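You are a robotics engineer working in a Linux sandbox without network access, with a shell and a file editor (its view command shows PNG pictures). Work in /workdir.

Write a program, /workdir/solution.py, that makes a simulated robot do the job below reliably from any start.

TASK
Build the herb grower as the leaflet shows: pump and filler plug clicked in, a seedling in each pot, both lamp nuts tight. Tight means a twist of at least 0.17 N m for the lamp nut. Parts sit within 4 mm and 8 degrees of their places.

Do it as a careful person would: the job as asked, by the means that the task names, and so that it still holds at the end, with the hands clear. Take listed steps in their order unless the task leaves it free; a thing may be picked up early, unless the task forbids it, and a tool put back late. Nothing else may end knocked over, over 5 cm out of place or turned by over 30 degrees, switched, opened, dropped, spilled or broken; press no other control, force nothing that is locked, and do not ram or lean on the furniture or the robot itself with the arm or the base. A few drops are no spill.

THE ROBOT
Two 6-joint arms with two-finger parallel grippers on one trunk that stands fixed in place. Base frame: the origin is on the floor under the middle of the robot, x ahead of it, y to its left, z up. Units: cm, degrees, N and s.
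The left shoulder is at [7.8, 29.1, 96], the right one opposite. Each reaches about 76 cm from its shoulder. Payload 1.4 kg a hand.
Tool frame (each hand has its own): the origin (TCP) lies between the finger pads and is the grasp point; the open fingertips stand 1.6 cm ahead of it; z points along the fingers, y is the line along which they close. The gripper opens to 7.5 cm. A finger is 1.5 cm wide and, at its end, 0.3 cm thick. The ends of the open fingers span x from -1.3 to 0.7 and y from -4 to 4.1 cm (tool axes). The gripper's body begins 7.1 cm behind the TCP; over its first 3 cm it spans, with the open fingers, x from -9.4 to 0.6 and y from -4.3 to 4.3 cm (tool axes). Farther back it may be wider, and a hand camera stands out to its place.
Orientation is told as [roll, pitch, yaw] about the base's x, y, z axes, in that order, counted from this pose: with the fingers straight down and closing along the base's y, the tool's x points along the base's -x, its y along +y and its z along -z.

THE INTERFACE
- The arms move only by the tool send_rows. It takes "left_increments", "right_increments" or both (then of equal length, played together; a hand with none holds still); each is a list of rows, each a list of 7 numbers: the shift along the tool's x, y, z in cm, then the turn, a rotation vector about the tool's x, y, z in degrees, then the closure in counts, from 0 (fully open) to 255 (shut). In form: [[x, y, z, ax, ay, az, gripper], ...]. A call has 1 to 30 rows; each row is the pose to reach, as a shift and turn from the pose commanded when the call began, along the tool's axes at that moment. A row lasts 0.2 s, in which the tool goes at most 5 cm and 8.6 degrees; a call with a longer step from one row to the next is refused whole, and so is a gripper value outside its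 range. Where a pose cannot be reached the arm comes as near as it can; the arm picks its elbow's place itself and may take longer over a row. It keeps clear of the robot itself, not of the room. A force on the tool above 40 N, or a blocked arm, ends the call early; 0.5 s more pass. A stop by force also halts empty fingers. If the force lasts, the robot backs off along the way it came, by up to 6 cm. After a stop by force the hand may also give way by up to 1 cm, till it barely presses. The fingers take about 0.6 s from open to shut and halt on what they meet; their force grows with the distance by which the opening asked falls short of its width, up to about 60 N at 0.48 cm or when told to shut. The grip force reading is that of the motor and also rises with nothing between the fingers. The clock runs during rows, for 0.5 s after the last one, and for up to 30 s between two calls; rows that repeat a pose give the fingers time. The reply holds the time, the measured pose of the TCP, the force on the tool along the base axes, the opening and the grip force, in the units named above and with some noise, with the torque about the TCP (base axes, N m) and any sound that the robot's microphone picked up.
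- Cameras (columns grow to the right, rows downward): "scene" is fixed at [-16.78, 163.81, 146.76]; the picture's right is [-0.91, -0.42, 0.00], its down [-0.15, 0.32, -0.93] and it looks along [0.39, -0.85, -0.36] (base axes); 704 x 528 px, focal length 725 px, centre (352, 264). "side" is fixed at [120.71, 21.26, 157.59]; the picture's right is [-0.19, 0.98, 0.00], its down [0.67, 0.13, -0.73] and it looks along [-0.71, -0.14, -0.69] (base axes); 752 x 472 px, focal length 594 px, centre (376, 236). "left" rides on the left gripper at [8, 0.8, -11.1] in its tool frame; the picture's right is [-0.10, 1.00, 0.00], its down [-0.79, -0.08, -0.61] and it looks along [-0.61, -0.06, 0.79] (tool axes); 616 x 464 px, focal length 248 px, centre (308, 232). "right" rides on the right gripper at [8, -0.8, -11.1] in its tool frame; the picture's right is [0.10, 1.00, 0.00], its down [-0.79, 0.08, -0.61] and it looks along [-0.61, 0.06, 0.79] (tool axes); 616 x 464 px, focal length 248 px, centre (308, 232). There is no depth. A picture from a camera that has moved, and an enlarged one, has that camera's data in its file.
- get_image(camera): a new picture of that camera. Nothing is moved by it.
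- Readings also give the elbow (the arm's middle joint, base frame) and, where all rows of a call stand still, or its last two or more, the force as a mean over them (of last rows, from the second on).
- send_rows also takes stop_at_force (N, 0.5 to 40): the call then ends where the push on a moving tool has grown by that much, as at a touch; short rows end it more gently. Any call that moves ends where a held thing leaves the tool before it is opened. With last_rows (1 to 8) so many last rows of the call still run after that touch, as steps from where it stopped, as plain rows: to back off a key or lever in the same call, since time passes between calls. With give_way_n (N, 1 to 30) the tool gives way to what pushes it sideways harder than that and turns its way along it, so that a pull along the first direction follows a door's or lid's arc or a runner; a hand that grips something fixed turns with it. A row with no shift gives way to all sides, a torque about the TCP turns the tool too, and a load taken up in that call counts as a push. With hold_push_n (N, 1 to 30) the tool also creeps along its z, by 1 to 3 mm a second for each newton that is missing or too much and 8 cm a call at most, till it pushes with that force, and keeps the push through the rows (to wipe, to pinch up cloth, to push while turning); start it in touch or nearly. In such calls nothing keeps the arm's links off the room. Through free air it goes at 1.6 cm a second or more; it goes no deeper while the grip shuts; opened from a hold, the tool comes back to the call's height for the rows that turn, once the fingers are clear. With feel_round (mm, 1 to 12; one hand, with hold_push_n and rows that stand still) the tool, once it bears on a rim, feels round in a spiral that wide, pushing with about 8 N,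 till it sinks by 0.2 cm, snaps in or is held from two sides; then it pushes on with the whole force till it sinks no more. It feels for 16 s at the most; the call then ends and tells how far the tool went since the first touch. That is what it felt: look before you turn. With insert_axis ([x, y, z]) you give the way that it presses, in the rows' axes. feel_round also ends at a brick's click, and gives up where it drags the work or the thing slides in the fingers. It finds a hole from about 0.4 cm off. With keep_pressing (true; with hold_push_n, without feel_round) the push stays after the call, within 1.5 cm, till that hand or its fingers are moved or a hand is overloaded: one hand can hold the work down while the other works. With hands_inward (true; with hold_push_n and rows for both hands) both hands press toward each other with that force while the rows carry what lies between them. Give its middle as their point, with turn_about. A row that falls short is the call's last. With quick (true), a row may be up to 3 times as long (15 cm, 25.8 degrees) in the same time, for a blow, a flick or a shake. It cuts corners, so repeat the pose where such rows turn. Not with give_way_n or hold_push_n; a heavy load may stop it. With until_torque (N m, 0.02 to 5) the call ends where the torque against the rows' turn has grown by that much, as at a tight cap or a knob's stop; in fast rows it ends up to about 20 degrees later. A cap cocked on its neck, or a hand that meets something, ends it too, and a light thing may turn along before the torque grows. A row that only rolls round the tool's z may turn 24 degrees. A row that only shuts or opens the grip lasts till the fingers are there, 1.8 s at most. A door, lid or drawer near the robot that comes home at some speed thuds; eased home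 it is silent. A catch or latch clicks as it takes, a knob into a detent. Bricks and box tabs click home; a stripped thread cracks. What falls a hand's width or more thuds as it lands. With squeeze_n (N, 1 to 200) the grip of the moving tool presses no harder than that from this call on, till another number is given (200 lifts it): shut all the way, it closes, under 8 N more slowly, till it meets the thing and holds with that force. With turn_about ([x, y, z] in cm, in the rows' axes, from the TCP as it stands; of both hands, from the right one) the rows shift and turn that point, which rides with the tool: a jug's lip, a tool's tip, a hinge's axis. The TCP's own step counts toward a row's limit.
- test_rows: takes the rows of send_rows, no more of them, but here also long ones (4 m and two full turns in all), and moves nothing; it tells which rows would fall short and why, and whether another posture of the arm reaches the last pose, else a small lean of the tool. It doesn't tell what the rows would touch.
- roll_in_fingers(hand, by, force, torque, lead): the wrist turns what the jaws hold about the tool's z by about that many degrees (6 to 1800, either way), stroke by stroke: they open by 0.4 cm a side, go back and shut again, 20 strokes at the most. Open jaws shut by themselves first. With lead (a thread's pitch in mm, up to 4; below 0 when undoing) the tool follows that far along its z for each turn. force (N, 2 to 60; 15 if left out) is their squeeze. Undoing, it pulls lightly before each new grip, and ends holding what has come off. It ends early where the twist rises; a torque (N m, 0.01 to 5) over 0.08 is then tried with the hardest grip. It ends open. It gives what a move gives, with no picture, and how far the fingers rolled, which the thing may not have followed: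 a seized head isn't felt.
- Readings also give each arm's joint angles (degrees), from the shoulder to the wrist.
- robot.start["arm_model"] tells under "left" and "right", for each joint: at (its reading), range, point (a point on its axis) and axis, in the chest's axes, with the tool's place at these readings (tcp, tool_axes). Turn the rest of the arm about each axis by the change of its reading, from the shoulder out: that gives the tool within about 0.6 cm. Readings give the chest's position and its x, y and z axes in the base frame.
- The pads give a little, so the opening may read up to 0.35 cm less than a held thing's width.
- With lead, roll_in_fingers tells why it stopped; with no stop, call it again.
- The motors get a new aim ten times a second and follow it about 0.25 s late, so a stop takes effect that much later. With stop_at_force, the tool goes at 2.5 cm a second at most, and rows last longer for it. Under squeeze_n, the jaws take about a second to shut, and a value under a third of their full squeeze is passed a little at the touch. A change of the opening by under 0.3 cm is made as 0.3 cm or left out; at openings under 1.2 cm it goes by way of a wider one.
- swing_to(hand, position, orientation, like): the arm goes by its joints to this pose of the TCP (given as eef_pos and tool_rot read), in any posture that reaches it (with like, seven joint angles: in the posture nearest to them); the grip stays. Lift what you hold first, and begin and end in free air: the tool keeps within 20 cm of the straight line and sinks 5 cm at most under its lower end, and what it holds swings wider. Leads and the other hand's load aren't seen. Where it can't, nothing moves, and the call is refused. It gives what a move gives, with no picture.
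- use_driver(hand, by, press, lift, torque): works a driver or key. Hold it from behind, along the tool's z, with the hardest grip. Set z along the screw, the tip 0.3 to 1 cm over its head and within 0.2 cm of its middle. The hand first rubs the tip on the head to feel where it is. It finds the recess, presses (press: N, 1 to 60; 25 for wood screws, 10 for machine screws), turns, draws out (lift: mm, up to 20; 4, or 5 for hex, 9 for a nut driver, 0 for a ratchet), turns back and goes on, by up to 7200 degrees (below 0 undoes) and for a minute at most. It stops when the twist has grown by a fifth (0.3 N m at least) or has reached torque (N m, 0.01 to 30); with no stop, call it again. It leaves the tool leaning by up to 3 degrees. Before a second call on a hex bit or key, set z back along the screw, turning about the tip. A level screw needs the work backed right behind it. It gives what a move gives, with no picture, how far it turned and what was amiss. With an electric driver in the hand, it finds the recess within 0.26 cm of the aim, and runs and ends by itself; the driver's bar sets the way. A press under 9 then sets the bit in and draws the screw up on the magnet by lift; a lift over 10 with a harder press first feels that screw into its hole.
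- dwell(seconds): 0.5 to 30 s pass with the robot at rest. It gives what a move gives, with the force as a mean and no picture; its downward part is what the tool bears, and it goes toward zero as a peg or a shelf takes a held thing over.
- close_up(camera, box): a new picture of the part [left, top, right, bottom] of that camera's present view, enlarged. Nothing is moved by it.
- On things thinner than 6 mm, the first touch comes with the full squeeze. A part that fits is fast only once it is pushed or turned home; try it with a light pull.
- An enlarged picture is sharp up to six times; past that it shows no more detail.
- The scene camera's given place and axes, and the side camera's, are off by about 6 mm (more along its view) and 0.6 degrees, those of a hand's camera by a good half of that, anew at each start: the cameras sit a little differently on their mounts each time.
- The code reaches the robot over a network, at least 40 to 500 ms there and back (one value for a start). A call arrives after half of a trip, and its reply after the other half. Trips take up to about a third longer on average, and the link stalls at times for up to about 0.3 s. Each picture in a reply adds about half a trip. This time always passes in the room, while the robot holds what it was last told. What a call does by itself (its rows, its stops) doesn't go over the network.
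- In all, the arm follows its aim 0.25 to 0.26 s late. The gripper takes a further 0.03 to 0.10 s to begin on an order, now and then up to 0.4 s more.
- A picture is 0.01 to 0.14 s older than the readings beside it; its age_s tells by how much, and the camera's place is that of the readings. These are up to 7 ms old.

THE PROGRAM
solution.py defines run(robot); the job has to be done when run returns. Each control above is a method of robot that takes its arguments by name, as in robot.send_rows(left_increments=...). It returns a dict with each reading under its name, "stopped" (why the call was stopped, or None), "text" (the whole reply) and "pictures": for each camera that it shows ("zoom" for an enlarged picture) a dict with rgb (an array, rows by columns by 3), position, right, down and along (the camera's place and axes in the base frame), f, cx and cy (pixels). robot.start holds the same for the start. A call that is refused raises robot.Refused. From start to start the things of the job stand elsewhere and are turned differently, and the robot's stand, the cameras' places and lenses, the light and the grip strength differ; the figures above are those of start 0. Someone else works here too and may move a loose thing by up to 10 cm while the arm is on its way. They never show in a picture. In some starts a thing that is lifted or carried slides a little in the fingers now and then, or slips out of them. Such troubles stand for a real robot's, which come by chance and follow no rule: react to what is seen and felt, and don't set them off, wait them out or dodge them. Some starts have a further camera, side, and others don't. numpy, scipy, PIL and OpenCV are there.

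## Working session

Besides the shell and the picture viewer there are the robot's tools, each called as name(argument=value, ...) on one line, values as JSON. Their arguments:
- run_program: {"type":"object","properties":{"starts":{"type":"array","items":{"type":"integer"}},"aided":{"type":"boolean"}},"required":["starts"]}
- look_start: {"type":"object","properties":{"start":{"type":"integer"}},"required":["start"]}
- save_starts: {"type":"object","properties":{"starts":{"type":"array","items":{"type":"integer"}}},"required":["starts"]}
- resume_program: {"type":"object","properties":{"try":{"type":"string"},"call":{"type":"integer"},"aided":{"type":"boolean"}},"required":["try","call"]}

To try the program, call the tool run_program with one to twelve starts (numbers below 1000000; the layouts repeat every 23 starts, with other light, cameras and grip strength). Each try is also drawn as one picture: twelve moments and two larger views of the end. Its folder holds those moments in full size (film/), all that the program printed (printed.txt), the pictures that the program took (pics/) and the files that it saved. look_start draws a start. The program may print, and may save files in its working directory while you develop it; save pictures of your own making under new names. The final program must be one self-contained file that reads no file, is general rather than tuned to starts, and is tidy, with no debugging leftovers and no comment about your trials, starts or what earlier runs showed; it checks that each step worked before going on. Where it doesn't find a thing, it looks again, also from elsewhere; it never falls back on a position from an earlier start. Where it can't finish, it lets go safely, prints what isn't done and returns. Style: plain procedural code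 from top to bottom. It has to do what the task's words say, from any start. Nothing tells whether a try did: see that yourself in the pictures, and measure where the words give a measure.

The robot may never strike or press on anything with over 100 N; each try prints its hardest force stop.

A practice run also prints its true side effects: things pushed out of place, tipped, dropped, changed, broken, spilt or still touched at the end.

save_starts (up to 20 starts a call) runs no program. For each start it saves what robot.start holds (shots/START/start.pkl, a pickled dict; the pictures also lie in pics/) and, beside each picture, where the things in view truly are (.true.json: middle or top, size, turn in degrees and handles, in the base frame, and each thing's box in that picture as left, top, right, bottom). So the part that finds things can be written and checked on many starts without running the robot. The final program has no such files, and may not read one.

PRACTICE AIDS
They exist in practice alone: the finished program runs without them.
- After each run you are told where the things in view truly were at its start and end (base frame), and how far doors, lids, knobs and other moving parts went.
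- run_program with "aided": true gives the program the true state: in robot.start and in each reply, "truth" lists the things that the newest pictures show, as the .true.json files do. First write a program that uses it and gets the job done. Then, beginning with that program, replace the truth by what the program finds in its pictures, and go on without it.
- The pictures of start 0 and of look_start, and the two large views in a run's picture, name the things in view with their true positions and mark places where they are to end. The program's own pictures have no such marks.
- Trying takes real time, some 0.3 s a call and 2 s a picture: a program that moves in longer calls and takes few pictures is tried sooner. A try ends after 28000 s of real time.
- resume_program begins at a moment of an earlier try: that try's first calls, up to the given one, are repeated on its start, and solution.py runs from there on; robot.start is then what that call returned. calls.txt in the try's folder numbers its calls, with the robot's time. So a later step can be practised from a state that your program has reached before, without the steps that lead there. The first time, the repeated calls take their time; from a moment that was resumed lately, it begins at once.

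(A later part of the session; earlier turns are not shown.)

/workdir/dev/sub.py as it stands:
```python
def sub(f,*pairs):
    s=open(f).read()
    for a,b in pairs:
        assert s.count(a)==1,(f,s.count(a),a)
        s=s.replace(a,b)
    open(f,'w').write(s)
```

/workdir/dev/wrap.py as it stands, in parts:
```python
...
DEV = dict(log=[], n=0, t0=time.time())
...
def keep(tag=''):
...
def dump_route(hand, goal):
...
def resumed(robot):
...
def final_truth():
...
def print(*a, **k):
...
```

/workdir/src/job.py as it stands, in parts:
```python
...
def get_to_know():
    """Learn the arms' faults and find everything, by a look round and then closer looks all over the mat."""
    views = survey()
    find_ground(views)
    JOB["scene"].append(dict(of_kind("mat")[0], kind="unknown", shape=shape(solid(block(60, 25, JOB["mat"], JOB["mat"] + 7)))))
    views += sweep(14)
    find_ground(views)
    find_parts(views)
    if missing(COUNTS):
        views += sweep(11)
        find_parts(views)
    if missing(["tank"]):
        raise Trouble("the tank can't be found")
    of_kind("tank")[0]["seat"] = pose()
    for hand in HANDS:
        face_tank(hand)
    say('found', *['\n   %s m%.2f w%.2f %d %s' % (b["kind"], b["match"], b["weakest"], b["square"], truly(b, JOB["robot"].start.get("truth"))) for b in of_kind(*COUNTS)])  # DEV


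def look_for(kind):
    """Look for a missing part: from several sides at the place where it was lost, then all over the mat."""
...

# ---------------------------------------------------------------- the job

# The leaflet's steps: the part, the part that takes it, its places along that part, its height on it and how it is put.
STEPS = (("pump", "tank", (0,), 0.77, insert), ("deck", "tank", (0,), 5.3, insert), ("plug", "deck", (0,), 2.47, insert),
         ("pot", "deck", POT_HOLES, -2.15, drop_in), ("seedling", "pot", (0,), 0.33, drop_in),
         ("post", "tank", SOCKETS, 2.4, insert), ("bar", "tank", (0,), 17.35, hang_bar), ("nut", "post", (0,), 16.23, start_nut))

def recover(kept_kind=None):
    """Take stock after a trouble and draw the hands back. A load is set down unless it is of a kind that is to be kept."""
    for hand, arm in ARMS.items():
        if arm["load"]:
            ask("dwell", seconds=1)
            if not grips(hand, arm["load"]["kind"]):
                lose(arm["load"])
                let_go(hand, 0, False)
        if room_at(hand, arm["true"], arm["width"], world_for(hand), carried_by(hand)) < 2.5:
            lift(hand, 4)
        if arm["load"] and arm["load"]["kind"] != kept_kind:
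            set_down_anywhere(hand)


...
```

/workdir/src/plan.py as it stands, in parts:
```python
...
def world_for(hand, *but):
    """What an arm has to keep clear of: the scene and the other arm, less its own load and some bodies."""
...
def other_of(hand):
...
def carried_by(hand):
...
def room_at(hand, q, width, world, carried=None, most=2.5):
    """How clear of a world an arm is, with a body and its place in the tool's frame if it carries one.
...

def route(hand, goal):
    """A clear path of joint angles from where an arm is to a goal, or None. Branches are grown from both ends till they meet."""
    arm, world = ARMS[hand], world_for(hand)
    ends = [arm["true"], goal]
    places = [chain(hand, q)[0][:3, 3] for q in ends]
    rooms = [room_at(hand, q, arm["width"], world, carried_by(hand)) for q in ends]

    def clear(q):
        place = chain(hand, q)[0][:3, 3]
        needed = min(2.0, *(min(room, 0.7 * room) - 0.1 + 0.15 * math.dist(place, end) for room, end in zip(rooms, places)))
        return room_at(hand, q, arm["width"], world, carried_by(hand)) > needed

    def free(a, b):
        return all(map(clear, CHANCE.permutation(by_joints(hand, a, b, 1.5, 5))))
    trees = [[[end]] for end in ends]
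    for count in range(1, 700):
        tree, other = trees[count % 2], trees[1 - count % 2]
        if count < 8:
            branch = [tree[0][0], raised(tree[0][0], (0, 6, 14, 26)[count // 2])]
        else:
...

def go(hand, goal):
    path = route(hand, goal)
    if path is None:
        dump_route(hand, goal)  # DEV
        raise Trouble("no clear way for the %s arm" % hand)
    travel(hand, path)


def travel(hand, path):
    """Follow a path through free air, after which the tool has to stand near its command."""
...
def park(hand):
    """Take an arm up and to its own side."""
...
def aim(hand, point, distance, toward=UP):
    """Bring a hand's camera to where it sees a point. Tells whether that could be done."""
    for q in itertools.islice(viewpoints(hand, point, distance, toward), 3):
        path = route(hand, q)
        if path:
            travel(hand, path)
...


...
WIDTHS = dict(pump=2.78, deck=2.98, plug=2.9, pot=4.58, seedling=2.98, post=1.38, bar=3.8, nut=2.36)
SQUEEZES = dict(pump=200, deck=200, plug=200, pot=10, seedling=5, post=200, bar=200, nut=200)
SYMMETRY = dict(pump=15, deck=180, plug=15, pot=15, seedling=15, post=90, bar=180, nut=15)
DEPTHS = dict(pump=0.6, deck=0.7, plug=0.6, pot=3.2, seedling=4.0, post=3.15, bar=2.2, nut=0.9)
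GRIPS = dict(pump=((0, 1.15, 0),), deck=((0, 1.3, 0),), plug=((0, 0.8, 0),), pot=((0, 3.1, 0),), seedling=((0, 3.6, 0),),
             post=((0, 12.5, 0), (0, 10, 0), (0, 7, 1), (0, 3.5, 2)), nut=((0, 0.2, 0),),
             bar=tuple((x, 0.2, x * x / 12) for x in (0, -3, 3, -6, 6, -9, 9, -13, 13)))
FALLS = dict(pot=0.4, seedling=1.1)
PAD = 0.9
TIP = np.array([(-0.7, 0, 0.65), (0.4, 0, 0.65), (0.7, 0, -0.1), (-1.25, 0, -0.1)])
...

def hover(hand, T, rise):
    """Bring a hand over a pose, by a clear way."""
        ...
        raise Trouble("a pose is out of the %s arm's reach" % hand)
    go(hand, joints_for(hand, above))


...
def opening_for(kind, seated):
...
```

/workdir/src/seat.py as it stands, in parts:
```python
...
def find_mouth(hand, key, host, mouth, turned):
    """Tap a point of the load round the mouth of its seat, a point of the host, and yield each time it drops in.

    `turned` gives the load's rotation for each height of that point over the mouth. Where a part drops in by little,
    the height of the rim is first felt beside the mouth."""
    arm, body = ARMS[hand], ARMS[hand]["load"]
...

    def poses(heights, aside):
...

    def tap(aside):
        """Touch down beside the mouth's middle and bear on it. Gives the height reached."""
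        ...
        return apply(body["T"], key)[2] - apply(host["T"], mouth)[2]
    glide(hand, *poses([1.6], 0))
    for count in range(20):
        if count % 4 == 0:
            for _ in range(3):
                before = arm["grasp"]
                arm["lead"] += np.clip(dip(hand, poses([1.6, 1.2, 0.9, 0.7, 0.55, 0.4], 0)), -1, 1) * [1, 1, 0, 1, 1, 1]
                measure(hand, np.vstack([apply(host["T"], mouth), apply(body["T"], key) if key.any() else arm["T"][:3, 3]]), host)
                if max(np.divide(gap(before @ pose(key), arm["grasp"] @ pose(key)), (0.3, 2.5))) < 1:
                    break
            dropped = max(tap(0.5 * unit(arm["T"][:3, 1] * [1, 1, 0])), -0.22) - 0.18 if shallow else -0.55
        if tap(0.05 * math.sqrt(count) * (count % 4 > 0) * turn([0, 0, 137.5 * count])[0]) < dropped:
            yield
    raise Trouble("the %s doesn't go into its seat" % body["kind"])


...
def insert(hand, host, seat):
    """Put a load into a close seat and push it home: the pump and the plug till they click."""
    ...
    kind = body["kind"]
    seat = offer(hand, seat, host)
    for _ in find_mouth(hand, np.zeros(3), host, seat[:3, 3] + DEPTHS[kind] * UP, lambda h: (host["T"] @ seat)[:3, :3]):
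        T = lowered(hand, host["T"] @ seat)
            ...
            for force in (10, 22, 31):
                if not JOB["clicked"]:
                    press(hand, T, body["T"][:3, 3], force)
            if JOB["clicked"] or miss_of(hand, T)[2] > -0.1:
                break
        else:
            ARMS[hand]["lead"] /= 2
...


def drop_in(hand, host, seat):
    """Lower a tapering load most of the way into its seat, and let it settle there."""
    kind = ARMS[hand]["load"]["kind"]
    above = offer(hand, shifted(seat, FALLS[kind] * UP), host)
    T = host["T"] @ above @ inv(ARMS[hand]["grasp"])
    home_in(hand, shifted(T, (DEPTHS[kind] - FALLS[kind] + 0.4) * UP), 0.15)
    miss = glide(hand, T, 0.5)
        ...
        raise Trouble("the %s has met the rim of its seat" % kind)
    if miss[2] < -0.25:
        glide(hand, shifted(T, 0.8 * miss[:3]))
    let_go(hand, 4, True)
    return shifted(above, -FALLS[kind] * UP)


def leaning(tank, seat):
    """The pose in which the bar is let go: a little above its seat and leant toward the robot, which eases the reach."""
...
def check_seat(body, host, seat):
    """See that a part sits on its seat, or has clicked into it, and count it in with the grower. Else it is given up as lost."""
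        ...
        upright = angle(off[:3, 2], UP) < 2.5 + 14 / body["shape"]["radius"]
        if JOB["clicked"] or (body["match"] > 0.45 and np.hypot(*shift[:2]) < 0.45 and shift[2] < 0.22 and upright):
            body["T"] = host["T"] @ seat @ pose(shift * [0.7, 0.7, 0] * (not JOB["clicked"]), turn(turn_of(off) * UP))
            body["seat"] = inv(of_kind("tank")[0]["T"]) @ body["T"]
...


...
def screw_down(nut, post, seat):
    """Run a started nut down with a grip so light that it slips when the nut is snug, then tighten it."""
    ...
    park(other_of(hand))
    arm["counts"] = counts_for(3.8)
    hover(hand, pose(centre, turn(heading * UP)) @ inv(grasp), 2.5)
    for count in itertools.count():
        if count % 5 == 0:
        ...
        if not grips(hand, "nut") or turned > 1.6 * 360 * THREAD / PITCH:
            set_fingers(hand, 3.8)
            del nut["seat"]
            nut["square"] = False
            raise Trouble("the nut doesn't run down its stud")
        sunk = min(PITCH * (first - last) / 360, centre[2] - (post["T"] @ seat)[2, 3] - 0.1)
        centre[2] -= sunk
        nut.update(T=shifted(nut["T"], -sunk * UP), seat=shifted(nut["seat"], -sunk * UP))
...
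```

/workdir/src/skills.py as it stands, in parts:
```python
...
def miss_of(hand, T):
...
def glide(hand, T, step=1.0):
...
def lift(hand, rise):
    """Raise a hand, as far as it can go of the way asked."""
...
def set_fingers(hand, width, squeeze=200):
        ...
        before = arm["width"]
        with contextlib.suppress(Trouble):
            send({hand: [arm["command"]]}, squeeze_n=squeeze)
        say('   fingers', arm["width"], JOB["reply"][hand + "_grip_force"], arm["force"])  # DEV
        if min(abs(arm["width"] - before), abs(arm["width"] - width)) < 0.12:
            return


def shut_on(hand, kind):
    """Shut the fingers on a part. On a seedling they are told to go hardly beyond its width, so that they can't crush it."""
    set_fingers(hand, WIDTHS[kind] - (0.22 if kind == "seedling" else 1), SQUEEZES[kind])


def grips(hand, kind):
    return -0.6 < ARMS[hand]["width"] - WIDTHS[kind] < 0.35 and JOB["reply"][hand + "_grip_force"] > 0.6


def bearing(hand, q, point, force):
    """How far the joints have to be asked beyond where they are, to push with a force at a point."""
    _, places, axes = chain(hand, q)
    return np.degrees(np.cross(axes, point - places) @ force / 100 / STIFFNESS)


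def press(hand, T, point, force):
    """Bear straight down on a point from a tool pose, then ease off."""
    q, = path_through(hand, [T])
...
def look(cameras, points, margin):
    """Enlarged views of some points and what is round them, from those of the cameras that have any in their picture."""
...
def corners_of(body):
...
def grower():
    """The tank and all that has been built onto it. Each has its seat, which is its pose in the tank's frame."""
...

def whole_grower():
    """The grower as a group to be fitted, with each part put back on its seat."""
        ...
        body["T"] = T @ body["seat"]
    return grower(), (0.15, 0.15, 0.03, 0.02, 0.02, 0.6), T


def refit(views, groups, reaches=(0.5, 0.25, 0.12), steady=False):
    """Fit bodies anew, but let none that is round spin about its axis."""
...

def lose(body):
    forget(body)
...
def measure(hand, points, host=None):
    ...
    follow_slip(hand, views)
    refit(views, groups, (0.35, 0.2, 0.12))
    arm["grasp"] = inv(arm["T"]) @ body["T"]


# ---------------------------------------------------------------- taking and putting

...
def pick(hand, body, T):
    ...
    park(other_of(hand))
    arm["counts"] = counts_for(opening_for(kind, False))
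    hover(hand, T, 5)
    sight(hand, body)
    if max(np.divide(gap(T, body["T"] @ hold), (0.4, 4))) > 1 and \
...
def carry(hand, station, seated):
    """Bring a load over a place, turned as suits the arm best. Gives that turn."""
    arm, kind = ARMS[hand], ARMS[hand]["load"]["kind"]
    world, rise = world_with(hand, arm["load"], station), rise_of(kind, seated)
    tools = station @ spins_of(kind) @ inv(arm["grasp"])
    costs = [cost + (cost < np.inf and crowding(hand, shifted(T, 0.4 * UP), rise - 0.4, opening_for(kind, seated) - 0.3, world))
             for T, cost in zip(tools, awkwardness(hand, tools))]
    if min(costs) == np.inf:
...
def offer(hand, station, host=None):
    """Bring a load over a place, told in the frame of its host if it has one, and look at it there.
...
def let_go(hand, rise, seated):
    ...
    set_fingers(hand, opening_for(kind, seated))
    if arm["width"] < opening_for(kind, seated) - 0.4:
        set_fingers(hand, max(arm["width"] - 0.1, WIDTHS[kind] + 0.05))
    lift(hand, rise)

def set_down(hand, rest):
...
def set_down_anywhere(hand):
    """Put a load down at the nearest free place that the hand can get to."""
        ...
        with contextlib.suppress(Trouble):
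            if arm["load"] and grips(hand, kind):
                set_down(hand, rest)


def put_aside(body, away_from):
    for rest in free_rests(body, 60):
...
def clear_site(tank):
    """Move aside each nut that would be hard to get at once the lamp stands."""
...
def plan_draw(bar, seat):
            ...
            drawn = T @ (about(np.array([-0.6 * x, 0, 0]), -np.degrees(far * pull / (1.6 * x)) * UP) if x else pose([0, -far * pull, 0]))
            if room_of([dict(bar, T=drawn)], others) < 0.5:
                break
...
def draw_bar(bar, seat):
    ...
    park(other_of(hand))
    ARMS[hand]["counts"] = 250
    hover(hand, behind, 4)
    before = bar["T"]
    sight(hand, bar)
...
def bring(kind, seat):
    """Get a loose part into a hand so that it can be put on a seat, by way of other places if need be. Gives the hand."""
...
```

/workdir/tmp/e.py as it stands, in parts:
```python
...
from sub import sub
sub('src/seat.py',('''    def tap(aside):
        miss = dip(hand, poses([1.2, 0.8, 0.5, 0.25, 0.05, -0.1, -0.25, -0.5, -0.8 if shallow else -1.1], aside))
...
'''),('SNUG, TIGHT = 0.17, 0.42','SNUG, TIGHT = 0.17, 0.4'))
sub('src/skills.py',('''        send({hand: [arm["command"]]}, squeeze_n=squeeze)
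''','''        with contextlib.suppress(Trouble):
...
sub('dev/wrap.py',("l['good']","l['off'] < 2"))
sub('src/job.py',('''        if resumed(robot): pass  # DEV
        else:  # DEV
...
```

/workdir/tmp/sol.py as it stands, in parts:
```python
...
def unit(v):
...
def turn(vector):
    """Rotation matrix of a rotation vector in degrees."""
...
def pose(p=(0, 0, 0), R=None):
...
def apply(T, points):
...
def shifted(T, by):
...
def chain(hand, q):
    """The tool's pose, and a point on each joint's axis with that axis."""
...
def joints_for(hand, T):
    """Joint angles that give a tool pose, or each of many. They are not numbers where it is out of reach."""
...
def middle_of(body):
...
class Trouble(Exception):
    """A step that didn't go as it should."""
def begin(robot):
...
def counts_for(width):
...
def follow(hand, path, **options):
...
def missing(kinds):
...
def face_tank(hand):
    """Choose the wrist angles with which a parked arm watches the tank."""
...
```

```bash
cd /workdir && cp -r src tmp/src_bak4 && cat > tmp/e1.py <<'E'
import sys; sys.path.insert(0,'dev')
from sub import sub
sub('src/plan.py',
('''def route(hand, goal):
    """A clear path of joint angles from where an arm is to a goal, or None. Branches are grown from both ends till they meet."""
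    arm, world = ARMS[hand], world_for(hand)
    ends = [arm["true"], goal]
    places = [chain(hand, q)[0][:3, 3] for q in ends]
    rooms = [room_at(hand, q, arm["width"], world, carried_by(hand)) for q in ends]

    def clear(q):
        place = chain(hand, q)[0][:3, 3]
        needed = min(2.0, *(min(room, 0.7 * room) - 0.1 + 0.15 * math.dist(place, end) for room, end in zip(rooms, places)))
        return room_at(hand, q, arm["width"], world, carried_by(hand)) > needed
''','''def route(hand, goal, width):
    """A clear path of joint angles from where an arm is to a goal, where its fingers are to have a width, or None.

    Branches are grown from both ends till they meet."""
    arm, world = ARMS[hand], world_for(hand)
    ends, widths = [arm["true"], goal], [arm["width"], width]
    places = np.array([chain(hand, q)[0][:3, 3] for q in ends])
    rooms = np.array([room_at(hand, *end, world, carried_by(hand)) for end in zip(ends, widths)])

    def clear(q):
        distances = np.linalg.norm(places - chain(hand, q)[0][:3, 3], axis=1)
        needed = min(2.0, *(np.minimum(rooms, 0.7 * rooms) - 0.1 + 0.15 * distances))
        return room_at(hand, q, widths[distances.argmin()], world, carried_by(hand)) > needed
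'''),
('''def go(hand, goal):
    path = route(hand, goal)
    if path is None:
        dump_route(hand, goal)  # DEV
        raise Trouble("no clear way for the %s arm" % hand)
    travel(hand, path)
''','''def go(hand, goal, width=None):
    """Take an arm to some joint angles by a clear way. The fingers are given any new width half way there, in free air."""
    path = route(hand, goal, width or ARMS[hand]["width"])
    if path is None:
        dump_route(hand, goal)  # DEV
        raise Trouble("no clear way for the %s arm" % hand)
    if width:
        half = len(path) // 2
        follow(hand, path[:half])
        path, ARMS[hand]["counts"] = path[half:], counts_for(width)
    travel(hand, path)
'''),
('path = route(hand, q)\n','path = route(hand, q, ARMS[hand]["width"])\n'),
('def hover(hand, T, rise):','def hover(hand, T, rise, width=None):'),
('    go(hand, joints_for(hand, above))','    go(hand, joints_for(hand, above), width)'),
('seedling=5, post','seedling=1, post'),
('seedling=((0, 3.6, 0),)','seedling=((0, 3.7, 0),)'),
('FALLS = dict(pot=0.4, seedling=1.1)','FALLS = dict(pot=0.5, seedling=1.25)'),
)
sub('src/skills.py',
('''    """Shut the fingers on a part. On a seedling they are told to go hardly beyond its width, so that they can't crush it."""
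    set_fingers(hand, WIDTHS[kind] - (0.22 if kind == "seedling" else 1), SQUEEZES[kind])
''','''    """Shut the fingers on a part.

    They move by jerks of 0.3 cm, so on a seedling they start from where the first jerk ends in a light hold."""
    arm, width = ARMS[hand], WIDTHS[kind]
    if kind != "seedling":
        set_fingers(hand, width - 1, SQUEEZES[kind])
        return
    for count in range(8):
        set_fingers(hand, width + 0.26)
        if 0.12 < arm["width"] - width < 0.29:
            set_fingers(hand, 0, SQUEEZES[kind])
            if arm["width"] < width - 0.6 or JOB["reply"][hand + "_grip_force"] > 2.8 - 0.25 * count:
                return
        else:
            set_fingers(hand, width + 0.7 + 0.1 * count)
'''),
('''    arm["counts"] = counts_for(opening_for(kind, False))
    hover(hand, T, 5)
''','''    hover(hand, T, 5, opening_for(kind, False))
'''),
('''    if arm["width"] < opening_for(kind, seated) - 0.4:
        set_fingers(hand, max(arm["width"] - 0.1, WIDTHS[kind] + 0.05))
''',''),
('''    ARMS[hand]["counts"] = 250
    hover(hand, behind, 4)
''','''    hover(hand, behind, 4, 0.2)
'''),
('others) < 0.5:','others) < 0.2:'),
('''    refit(views, groups, (0.35, 0.2, 0.12))
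    arm["grasp"] = inv(arm["T"]) @ body["T"]
''','''    refit(views, groups, (0.35, 0.2, 0.12))
    arm["grasp"] = inv(arm["T"]) @ body["T"]
    if host and is_gone(host):
        raise Trouble("the %s isn't where it was" % host["kind"])
'''),
('''def lose(body):''','''def is_gone(body):
    """Whether the last views should have shown a body and didn't."""
    return body["seen"] > 40 and body["weakest"] < 0.3 * 0.85 ** JOB["attempt"]


def lose(body):'''),
)
sub('src/seat.py',
('''    glide(hand, *poses([1.6], 0))
    for count in range(20):
        if count % 4 == 0:
''','''    glide(hand, *poses([1.6], 0))
    across = unit(arm["T"][:3, 1] * [1, 1, 0])
    along = np.cross(UP, across)
    for count in range(20):
        if count == 4:
            side = np.sign(across @ (ARM_BASE[other_of(hand)] - arm["T"][:3, 3]))
            aim(other_of(hand), apply(host["T"], mouth), 25, side * across + 0.6 * UP)
        if count % 4 == 0:
'''),
('''max(tap(0.5 * unit(arm["T"][:3, 1] * [1, 1, 0])), -0.22)''','''max(tap(0.5 * across), -0.22)'''),
('''        if tap(0.05 * math.sqrt(count) * (count % 4 > 0) * turn([0, 0, 137.5 * count])[0]) < dropped:
            yield
''','''        spiral = 0.12 * math.cos(2.4 * count) * along + 0.05 * math.sin(2.4 * count) * across
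        if tap(math.sqrt(count) * (count % 4 > 0) * spiral) < dropped:
            park(other_of(hand))
            yield
'''),
('''    the height of the rim is first felt beside the mouth."""''','''    the height of the rim is first felt beside the mouth. If the first taps fail, the other camera comes to look crosswise."""'''),
('''    kind = ARMS[hand]["load"]["kind"]
    above = offer(hand, shifted(seat, FALLS[kind] * UP), host)
    T = host["T"] @ above @ inv(ARMS[hand]["grasp"])
''','''    arm, kind = ARMS[hand], ARMS[hand]["load"]["kind"]
    above = offer(hand, shifted(seat, FALLS[kind] * UP), host)
    deeper = GRIPS[kind][0][1] - apply(inv(arm["grasp"]), TIP + PAD * UP)[:, 2].min()
    T = shifted(host["T"] @ above @ inv(arm["grasp"]), np.clip(deeper, -0.4, 1.0) * UP)
'''),
('''    if miss[2] < -0.25:
        glide(hand, shifted(T, 0.8 * miss[:3]))
    let_go(hand, 4, True)
''','''    if miss[2] < -0.5:
        glide(hand, shifted(T, 0.5 * miss[:3]))
    set_fingers(hand, opening_for(kind, True))
    if arm["width"] < opening_for(kind, True) - 0.3:
        shut_on(hand, kind)
        lift(hand, 0.8)
    let_go(hand, 4, True)
'''),
('''    arm["counts"] = counts_for(3.8)
    hover(hand, pose(centre, turn(heading * UP)) @ inv(grasp), 2.5)
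''','''    hover(hand, pose(centre, turn(heading * UP)) @ inv(grasp), 2.5, 3.8)
'''),
)
E
python tmp/e1.py; grep -n "route(" src/*.py dev/mock.py; cat src/survey.py; cat dev/mock.py | head -80
```

```text
src/plan.py:53:def route(hand, goal, width):
src/plan.py:126:    path = route(hand, goal, width or ARMS[hand]["width"])
src/plan.py:128:        dump_route(hand, goal)  # DEV
src/plan.py:173:        path = route(hand, q, ARMS[hand]["width"])


# ---------------------------------------------------------------- a first look round

# Poses of the left hand, high above any table: x, y, z, heading, tilt and lean. The right hand mirrors them.
SURVEY = ((46, 11, 93, 15, 60, -30), (37, 12, 93, 35, 20, -35), (40, 11, 95, 35, -10, -15), (51, 30, 93, 95, 15, -5),
          (45, 37, 94, 90, 60, -5), (30, 60, 95, 60, 45, 0), (20, 54, 95, 70, 0, 10), (23, 59, 102, 15, -5, 25),
          (27, 66, 107, -35, 0, 35), (35, 64, 94, -15, 30, -5), (39, 58, 92, -35, 60, 25), (32, 40, 92, -45, 50, -10),
          (52, 22, 93, -70, 65, 40), (54, 21, 109, -95, -15, 40), (48, 26, 98, -5, 25, 0))


def survey():
    """Views of the table and the room from many poses of both hands."""
    views = []
    for x, y, z, heading, tilt, lean in SURVEY:
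        goals = {hand: joints_for(hand, pose([x, y * s, z], tool_turn(heading * s, tilt, lean * s))) for hand, s in SIDE.items()}
        send({hand: commands_for(hand, by_joints(hand, ARMS[hand]["true"], q) + [q]) for hand, q in goals.items()})
        views += [take(hand) for hand in HANDS]
    return views
# crude offline robot, to catch errors in the program's logic
from lib import *
useall()
import t17, __main__ as M
t17.__dict__.update({k:v for k,v in M.__dict__.items() if not k.startswith('__')})
use('dev/wrap.py')
RGB=np.array([[40,40,42],[70,45,25],[90,180,110],[50,110,220],[225,225,225],[150,150,152],[170,145,100],[120,100,80]],float)
class Mock:
    class Refused(Exception): pass
    def __init__(s,n,chaos):
        s.rng=np.random.default_rng(n); t17.truth_scene(n,s.rng); s.start=JOB['robot'].start; s.chaos=chaos
        for k in missing(COUNTS):
            b=dict(kind=k,shape=SHAPES[k]); b['T']=[T for T in free_rests(b,60) if T[2,2]>.9 and 35<T[0,3]<55 and abs(T[1,3])<45][0]; JOB['scene'].append(b); JOB['reply']=dict(JOB['reply'],time=JOB['reply']['time']+1)
        JOB['on table']=off_by(of_kind('table'),74)<4
        s.W=[dict(b) for b in JOB['scene']]; s.t=0
        s.A={h:dict(cmd=ARMS[h]['read'],read=ARMS[h]['read'],w=7.5,held=None,m=0) for h in HANDS}
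    def true(s,h,T):
        q=joints_for(h,T); return q+joint_errors(h,q,ARMS[h]['way'])[0]
    def free(s,b,T):
        O=[o for o in s.W if o is not b]; B=dict(b,T=T)
        return clearances(apply(T,b['shape']['points']),O,1).min()>-0.03 and clearances(np.vstack([apply(o['T'],o['shape']['skin']) for o in O]),[B],1).min()>-0.03
    def reply(s,text='',stopped=None,pics={}):
        r=dict(time=s.t,text=text,stopped=stopped,pictures=pics,truth=[dict(name=[n for n in NAMES if NAMES[n]==b['kind']][0],centre=middle_of(b).round(2).tolist(),tilt=round(angle(b['T'][:3,2],UP)),yaw=np.degrees(np.arctan2(b['T'][1,0],b['T'][0,0]))) for b in s.W if b['kind'] in COUNTS])
        for h,a in s.A.items():
            q=joints_for(h,a['read']); S=SIDE[h]
            r.update({h+'_eef_pos':a['read'][:3,3].tolist(),h+'_tool_rot':Rotation.from_matrix(a['read'][:3,:3]@FINGERS_DOWN).as_euler('xyz',degrees=True).tolist(),h+'_joint angles':[-S*q[0],q[1],0,q[2],q[3],S*q[4]+90,S*q[5]],h+'_grip_width':a['w'],h+'_grip_force':9*bool(a['held']),h+'_ft_force':[0,0,0],h+'_moment':[0,0,a['m']]})
        return r
    def fall(s,b):
        k=b['kind']; tilt=angle(b['T'][:3,2],UP); r=min(RESTS[k]+(0,),key=lambda x:abs(x-tilt))
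        b['T']=shifted(about(middle_of(b),(r-tilt)*unit(np.cross(UP,b['T'][:3,2])))@b['T'],0.1*UP)
        for st in (0.15,0.02):
            while s.free(b,shifted(b['T'],-st*UP)) and b['T'][2,3]>60: b['T']=shifted(b['T'],-st*UP)
    def send_rows(s,**kw):
        text='';stopped=None
        for h,a in s.A.items():
            rows=kw.get(h+'_increments')
            if not rows: continue
            assert np.isfinite(rows).all() and len(rows)<=30
            P=[a['cmd']@pose(r[:3],turn(r[3:6])) for r in rows]; s.t+=.2*len(rows)+.7; want=7.5-rows[-1][6]/34.3; a['m']=0
            T0=chain(h,s.true(h,a['read']))[0]; b=a['held']
            if b and want>WIDTHS[b['kind']]:
                a['held']=None
                if not b.get('fixed'): s.fall(b)
            elif not b and want<a['w']-.3:
                for o in s.W:
                    if o['kind'] in WIDTHS and want<WIDTHS[o['kind']]<a['w'] and clearances(apply(T0,[[0,y,PAD] for y in np.linspace(-1,1,21)*a['w']/2]),[o]).min()<0.1: a['held']=o; a['g']=inv(T0)@o['T']
            b=a['held']; a['w']=WIDTHS[b['kind']]-.05 if b else want
            spin=sum(turn_of(B@inv(A))[2] for A,B in zip([a['cmd']]+P,P))
            a['cmd']=P[-1]; a['read']=shifted(P[-1],s.rng.normal(0,.03,3)); T=chain(h,s.true(h,a['read']))[0]
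            if b and b.get('fixed'):
                if b['kind']=='nut':
                    b['turned']=min(b['turned']-spin,2175 if s.sq(kw)<20 else 9999); a['m']=.06+max(0,b['turned']-2160)*.015; b['T']=shifted(b['T0'],-min(b['turned'],2160)/3600*UP)
                else: a['read']=shifted(a['read'],(b['T']-T@a['g'])[:3,3])
            elif b:
                B=T@a['g']; rise=0; tank=[o for o in s.W if o['kind']=='tank'][0]['T']; loc=apply(inv(tank),B[:3,3])
                stop={'pump':1.07,'plug':8.07,'nut':19.15}.get(b['kind'],-9); here=abs(loc[1])<.6 and abs(abs(loc[0])-15.2*(b['kind']=='nut'))<.6
                if not s.free(b,B) and not s.free(b,shifted(b['T'],[.5,0,.15])) and s.free(b,shifted(b['T'],[0,0,.15])): N=shifted(b['T'],(B-b['T'])[2,3]*UP); a['read']=N@inv(B)@a['read']; B=N
                while rise<2.5 and (not s.free(b,shifted(B,rise*UP)) or (here and loc[2]+rise<stop)): rise+=.03
                a['read']=shifted(a['read'],rise*UP); b['T']=shifted(B,rise*UP)
                if here and loc[2]+rise<stop+.1:
                    if b['kind']=='nut' and spin<-40: b.update(fixed=1,turned=-spin,T0=pose(b['T'][:3,3]))
                    if b['kind']!='nut' and P[-1][2,3]-min(p[2,3] for p in P)>4: b.update(fixed=1,T=shifted(b['T'],-.3*UP)); text='heard: snap'
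                if rise==0 and gap(T,T0)[0]>4 and s.rng.random()<s.chaos:
                    if s.rng.random()<.6: a['g']=shifted(about(PAD*UP,[0,s.rng.normal(0,8),0])@a['g'],[0,0,.3]); print('*** SLIDE')
                    else: a['held']=None; a['w']=want; s.fall(b); stopped='a held thing left the tool'; print('*** DROP',middle_of(b))
            elif gap(T,T0)[0]>10 and s.rng.random()<s.chaos:
                o=min((o for o in s.W if o['kind'] in WIDTHS),key=lambda o:math.dist(middle_of(o),T[:3,3]))
                for _ in range(20*(o['T'][2,3]<77 and not o.get('fixed') and math.dist(middle_of(o),T[:3,3])<9)):
                    N=shifted(about(middle_of(o),s.rng.normal(0,15)*UP)@o['T'],s.rng.uniform(-7,7,3)*[1,1,0])
                    if s.free(o,shifted(N,.05*UP)): o['T']=N; s.fall(o); print('*** MOVED',o['kind'],middle_of(o)); break
        return s.reply(text,stopped)
    def sq(s,kw): s._sq=kw.get('squeeze_n',getattr(s,'_sq',200)); return s._sq
    def swing_to(s,hand,**kw): s.A[hand]['cmd']=s.A[hand]['read']; return s.reply()
    def dwell(s,seconds): return s.reply()
    def close_up(s,camera,box,name='zoom'):
        L=JOB['lenses'][camera]; z=616/(box[2]-box[0]); f=L['f']*z; c=(L['centre']+.5-box[:2])*z
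        a=s.A[camera]; C=chain(camera,s.true(camera,a['read']))[0]@ARMS[camera]['mount']@seat_of(camera); R=a['read']@ARMS[camera]['mount']
        u,v=np.meshgrid(np.arange(.5,616,2),np.arange(.5,464,2)); rays=rays_of(dict(f=f,centre=c-.5,eye=dict(T=C)),np.c_[u.ravel(),v.ravel()])
        d,who,col=cast(C[:3,3],rays,s.W+[b for h in HANDS for b in arm_bodies(h,s.true(h,s.A[h]['read']),s.A[h]['w'])])
        X=(rays*d[:,None]).reshape(232,308,3); n=unit(np.cross(np.gradient(X,axis=0),np.gradient(X,axis=1))); sh=cv2.medianBlur(np.float32(.8+n@[.1,.07,.2]),3)
```

```bash
cd /workdir && cat > tmp/e2.py <<'E'
import sys; sys.path.insert(0,'dev')
from sub import sub
s=open('src/job.py').read()
a=s.index('def recover(')
s=s[:a]+'''def part_on(kind, host, seat):
    """The part that has been put on a seat, or an empty one."""
    return next((body for body in of_kind(kind) if "seat" in body and gap(body["T"], host["T"] @ seat)[0] < 2), {})


def steps_left():
    """What is still to be done on the parts that are in place, in order. Of like seats, the farthest from their parts come first."""
    steps = []
    for kind, host_kind, places, height, put in STEPS:
        source = np.mean([middle_of(body) for body in of_kind(kind, "tank")], axis=0)
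        seats = [(host, pose([x, 0, height])) for host in of_kind(host_kind) if "seat" in host for x in places]
        seats.sort(key=lambda pair: -math.dist((pair[0]["T"] @ pair[1])[:3, 3], source))
        steps += [(kind, host, seat, put) for host, seat in seats if ("fast" if kind == "nut" else "seat") not in part_on(kind, host, seat)]
    return steps


def recover():
    """Take stock after a trouble and draw the hands back."""
    for hand, arm in ARMS.items():
        if arm["load"]:
            ask("dwell", seconds=1)
            if not grips(hand, arm["load"]["kind"]):
                lose(arm["load"])
                let_go(hand, 0, False)
        if room_at(hand, arm["true"], arm["width"], world_for(hand), carried_by(hand)) < 2.5:
            lift(hand, 4)


def empty_hands(kept_kind=None):
    for hand, arm in ARMS.items():
        if arm["load"] and arm["load"]["kind"] != kept_kind:
            set_down_anywhere(hand)


def seat_part(kind, host, seat, put):
    """Fetch a part, put it on its seat and check it there. One that is still held is set down and taken anew every other time."""
    empty_hands(kind if JOB["attempt"] % 2 else None)
    hand = next((hand for hand in HANDS if ARMS[hand]["load"]), None)
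    if not hand:
        if missing([kind]):
            look_for(kind)
        for body in of_kind(kind) if kind not in ("pump", "plug", "nut") else ():
            if "seat" not in body and gap(body["T"], host["T"] @ seat)[0] < 0.6 and body["T"][2, 2] > 0.98:
                return check_seat(body, host, seat)
        if kind == "post":
            clear_site(host)
        hand = bring(kind, host["T"] @ (leaning(host, seat) if kind == "bar" else seat))
    keep('holding ' + kind)  # DEV
    return check_seat(ARMS[hand]["load"], host, put(hand, host, seat))


def build():
    """Go through the steps, trying again after whatever goes wrong."""
    for _ in range(60):
        try:
            keep('STEP')  # DEV
            if JOB["attempt"]:
                recover()
            watch_grower()
            if not steps_left():
                return
            kind, host, seat, put = steps_left()[0]
            body = part_on(kind, host, seat) or seat_part(kind, host, seat, put)
            if kind == "nut":
                screw_down(body, host, seat)
            JOB["attempt"] = 0
        except (Trouble, JOB["robot"].Refused) as trouble:
            say('TROUBLE', trouble)  # DEV
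            print("Trouble:", trouble)
            JOB["attempt"] += 1
            if JOB["attempt"] == 8:
                raise
    raise Trouble("parts keep coming off")


def run(robot):
    resumed(robot)  # DEV
    begin(robot)
    try:
        get_to_know()
        build()
    except (Trouble, robot.Refused) as trouble:
        undone = [kind for kind, *_ in STEPS if sum(("fast" if kind == "nut" else "seat") in body for body in of_kind(kind)) < COUNTS[kind]]
        print("Not done: %s, because %s." % (", ".join(undone), trouble))
    for action, *arguments in ((recover,), (empty_hands,), (park, "left"), (park, "right")):
        with contextlib.suppress(Trouble, robot.Refused):
            action(*arguments)
    say('END', len(steps_left())); final_truth()  # DEV
'''
open('src/job.py','w').write(s)
sub('src/job.py',
('''        face_tank(hand)
''','''        face_tank(hand)
        park(hand)
'''),
('''# ---------------------------------------------------------------- the job
''','''def find_grower(tank):
    """Find the grower after it has been moved, by fitting it from many poses round its last one."""
    for hand in HANDS:
        park(hand)
    last, results, views = tank["T"], [], look(JOB["lenses"], corners_of(tank), 13)
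    for x, y, yaw in itertools.product(range(-8, 9, 4), range(-8, 9, 4), (-20, 0, 20)):
        tank["T"] = last @ pose([x, y, 0], turn(yaw * UP))
        refit(views, [whole_grower(20)], (3, 1.8, 1, 0.5, 0.25), True)
        results.append((sum(body["seen"] * body["weakest"] for body in grower()), tank["T"]))
    say('grower', *['%d %s' % (r[0], r[1][:2, 3]) for r in sorted(results, key=lambda r: -r[0])[:12]])  # DEV
    tank["T"] = max(results, key=lambda result: result[0])[1]
    refit(views, [whole_grower()])
    if is_gone(tank):
        tank["T"] = last
        whole_grower()
        raise Trouble("the tank can't be found")
    for hand in HANDS:
        face_tank(hand)


def watch_grower():
    """See that the grower stands where it did, and that no part has come off it."""
    tank = of_kind("tank")[0]
    views = look(HANDS, np.vstack([corners_of(body) for body in grower()]), 3)
    refit(views, [whole_grower()], (1.0, 0.5, 0.25), True)
    refit(views, [whole_grower()])
    say('WATCH', *['%s %d %.2f %.2f |' % (b["kind"], b["seen"], b["match"], b["weakest"]) for b in grower()])  # DEV
    if is_gone(tank):
        find_grower(tank)
        return
    for body in [body for body in grower() if is_gone(body) and "fast" not in body]:
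        check_seat(body, tank, body["seat"])


# ---------------------------------------------------------------- the job
'''),
('''if ("fast" if kind == "nut" else "seat") not in part_on(kind, host, seat)]''','''if not is_done(part_on(kind, host, seat))]'''),
('''if sum(("fast" if kind == "nut" else "seat") in body for body in of_kind(kind)) < COUNTS[kind]]''','''if sum(map(is_done, of_kind(kind))) < COUNTS[kind]]'''),
('''def steps_left():''','''def is_done(body):
    """Whether a part is on its seat and, if it is a nut, tight."""
    return "seat" in body and (body["kind"] != "nut" or "fast" in body)


def steps_left():'''),
)
sub('src/skills.py',
('''def whole_grower():''','''def whole_grower(doubt=1.0):'''),
('(0.15, 0.15, 0.03, 0.02, 0.02, 0.6), T','(0.15 * doubt, 0.15 * doubt, 0.03, 0.02, 0.02, 0.6 * doubt), T'),
('''            if arm["load"] and grips(hand, kind):
                set_down(hand, rest)
''','''            if arm["load"] and grips(hand, kind):
                set_down(hand, rest)
    if arm["load"]:
        raise Trouble("the %s can't be put down" % kind)
'''),
)
sub('src/seat.py',
('''    seat = offer(hand, seat, host)
    for _ in find_mouth(''','''    seat, JOB["clicked"] = offer(hand, seat, host), False
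    for _ in find_mouth('''),
('''                if not JOB["clicked"]:
                    press(hand, T, body["T"][:3, 3], force)
            if JOB["clicked"] or miss_of(hand, T)[2] > -0.1:
                break
''','''                with contextlib.suppress(Trouble):
                    press(hand, T, body["T"][:3, 3], force)
                if JOB["clicked"]:
                    body["fast"] = True
                    break
            if JOB["clicked"] or miss_of(hand, T)[2] > -0.1:
                break
'''),
('if JOB["clicked"] or (body["match"]','if "fast" in body or (body["match"]'),
('(not JOB["clicked"])','("fast" not in body)'),
('''    set_fingers(hand, 3.8)
    lift(hand, 2.5)
''','''    set_fingers(hand, 3.8)
    lift(hand, 2.5)
    if (inv(post["T"] @ seat) @ nut["T"])[2, 3] > 0.35:
        raise Trouble("the nut has jammed above the bar")
    nut["fast"] = True
'''),
)
E
python tmp/e2.py; grep -h -E "pressed (10|22|31)" runs/038_start*/log.txt | awk '{print $4,$NF}' | sort | uniq -c; grep -h -E "pressed (10|22|31)" runs/038_start*/log.txt | head -40; grep -h "heard" runs/038_start*/log.txt | sed 's/.*heard/heard/; s/[0-9.]*//g' | cut -c1-80 | sort | uniq -c
```

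```text
     31 10 False
     10 22 False
     21 22 True
     10 31 False
[119 211s]  pressed 10 [ 0.1  -0.11  0.17 -0.06 -0.13 -0.1 ] [-5.9  0.9 -0.7] False
[120 213s]  pressed 22 [-0.05 -0.15  0.22  0.1   0.18 -0.18] [ 5.3 -0.2  0.8] True
[181 308s]  pressed 10 [ 0.09 -0.17  0.01 -0.16 -0.23 -0.19] [-6.1  2.3  0.2] False
[182 310s]  pressed 22 [ 0.04 -0.11  0.14 -0.5  -0.01 -0.03] [-5.3  1.9  0.4] True
[128 227s]  pressed 10 [ 0.08 -0.02  0.03 -0.08 -0.42  0.02] [-3.7  2.1  0.3] False
[129 230s]  pressed 22 [-0.02 -0.15  0.12  0.1   0.15 -0.12] [ 4.  -2.8 -0.9] True
[214 365s]  pressed 10 [-0.01 -0.03 -0.23 -0.15  0.13  0.01] [ 0.3 -0.5  0.5] False
[215 368s]  pressed 22 [ 0.01 -0.09 -0.12 -0.34  0.49  0.03] [ 5.7 -3.8  1.5] False
[216 371s]  pressed 31 [ 0.05  0.18 -0.18 -0.36  0.07  0.34] [ 4.3 -2.5  0.1] False
[219 377s]  pressed 10 [ 0.06  0.04 -0.07 -0.29  0.13 -0.21] [-4.7  3.   0. ] False
[220 379s]  pressed 22 [-0.14 -0.02 -0.4  -0.2   0.34  0.23] [ 3.8 -1.8  1. ] False
[221 382s]  pressed 31 [-0.06 -0.08 -0.2  -0.08  0.05 -0.06] [1.6 0.  0.5] False
[226 392s]  pressed 10 [ 0.   -0.08 -0.07 -0.44 -0.    0.01] [-5.2  2.8 -0.8] False
[227 394s]  pressed 22 [ 0.02 -0.12 -0.06 -0.35  0.35  0.12] [-3.7  1.8  0.4] False
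[228 397s]  pressed 31 [-0.01 -0.01 -0.29  0.07  0.33  0.14] [1.1 0.1 0.6] False
[236 410s]  pressed 10 [ 0.03 -0.03 -0.04 -0.23 -0.21 -0.1 ] [-5.1  2.3 -0.4] False
[237 413s]  pressed 22 [ 0.03 -0.03 -0.12 -0.05  0.62  0.02] [ 2.3 -2.2  1.7] False
[238 415s]  pressed 31 [ 0.09 -0.05 -0.14 -0.42  0.28  0.15] [-0.2 -0.4  0.6] False
[243 425s]  pressed 10 [ 0.03  0.   -0.12 -0.23 -0.08 -0.09] [ 4.3 -1.2  0.5] False
[244 428s]  pressed 22 [ 0.05 -0.03 -0.13 -0.36  0.2   0.02] [ 6.2 -3.9  0.9] False
[245 431s]  pressed 31 [-0.05 -0.16 -0.25 -0.43  0.14  0.05] [ 1.1 -0.6  0.9] False
[248 437s]  pressed 10 [-0.03  0.02 -0.13 -0.08  0.19  0.01] [ 5.3 -2.5  3.1] False
[249 439s]  pressed 22 [ 0.08  0.08 -0.5  -0.29  0.13  0.22] [ 1.6 -0.6  0.1] False
[250 442s]  pressed 31 [-0.02 -0.02 -0.1  -0.14  0.27  0.08] [ 3.7 -2.5  1.1] False
[113 222s]  pressed 10 [-0.03  0.05  0.01 -0.13 -0.18  0.07] [ 4.7 -0.9  0.4] False
[114 224s]  pressed 22 [ 0.   -0.03  0.09  0.17 -0.14 -0.15] [ 4.9 -2.2 -0.4] True
[164 304s]  pressed 10 [-0.    0.02 -0.1  -0.08  0.11  0.1 ] [ 5.  -1.9  0.9] False
[165 307s]  pressed 22 [-0.07 -0.07  0.08 -0.34  0.04 -0.1 ] [-6.  3. -1.] True
[113 233s]  pressed 10 [ 0.02 -0.16  0.22 -0.19 -0.13 -0.11] [-3.9  2.6 -0.9] False
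[114 236s]  pressed 22 [-0.08 -0.18  0.29 -0.23 -0.19 -0.21] [-3.3  1.5 -0.5] True
[172 336s]  pressed 10 [ 0.03 -0.19 -0.17 -0.39 -0.08 -0.19] [ 4.8 -3.4  2.2] False
[173 339s]  pressed 22 [ 0.06 -0.2  -0.12 -0.31 -0.01 -0.01] [ 1.9 -1.3 -1. ] True
[133 249s]  pressed 10 [-0.1  -0.19  0.05  0.05  0.37 -0.05] [-2.6  1.9  0.7] False
[134 252s]  pressed 22 [ 0.01 -0.2   0.11 -0.03  0.22 -0.12] [-0.8  0.5 -3.6] True
[186 339s]  pressed 10 [-0.01 -0.14 -0.03 -0.43 -0.46 -0.11] [-6.1  3.4 -0.4] False
[187 342s]  pressed 22 [-0.11 -0.06  0.   -0.52  0.17  0.18] [ 4.9 -2.6  1.5] True
[134 267s]  pressed 10 [-0.12 -0.11 -0.02  0.06  0.18 -0.34] [ 4.1 -2.  -0.3] False
[135 269s]  pressed 22 [-0.15 -0.19  0.2  -0.12  0.08 -0.37] [ 3.2 -1.1 -1.6] True
[185 360s]  pressed 10 [-0.03 -0.02  0.02 -0.17  0.28  0.03] [-1.2  0.6  1.3] False
[186 363s]  pressed 22 [-0.06  0.02 -0.02 -0.1   0.34  0.04] [ 4.1 -1.6 -1. ] True
     21 heard: snap
      1 heard: thud
      1 heard: thud, thud, thud
```

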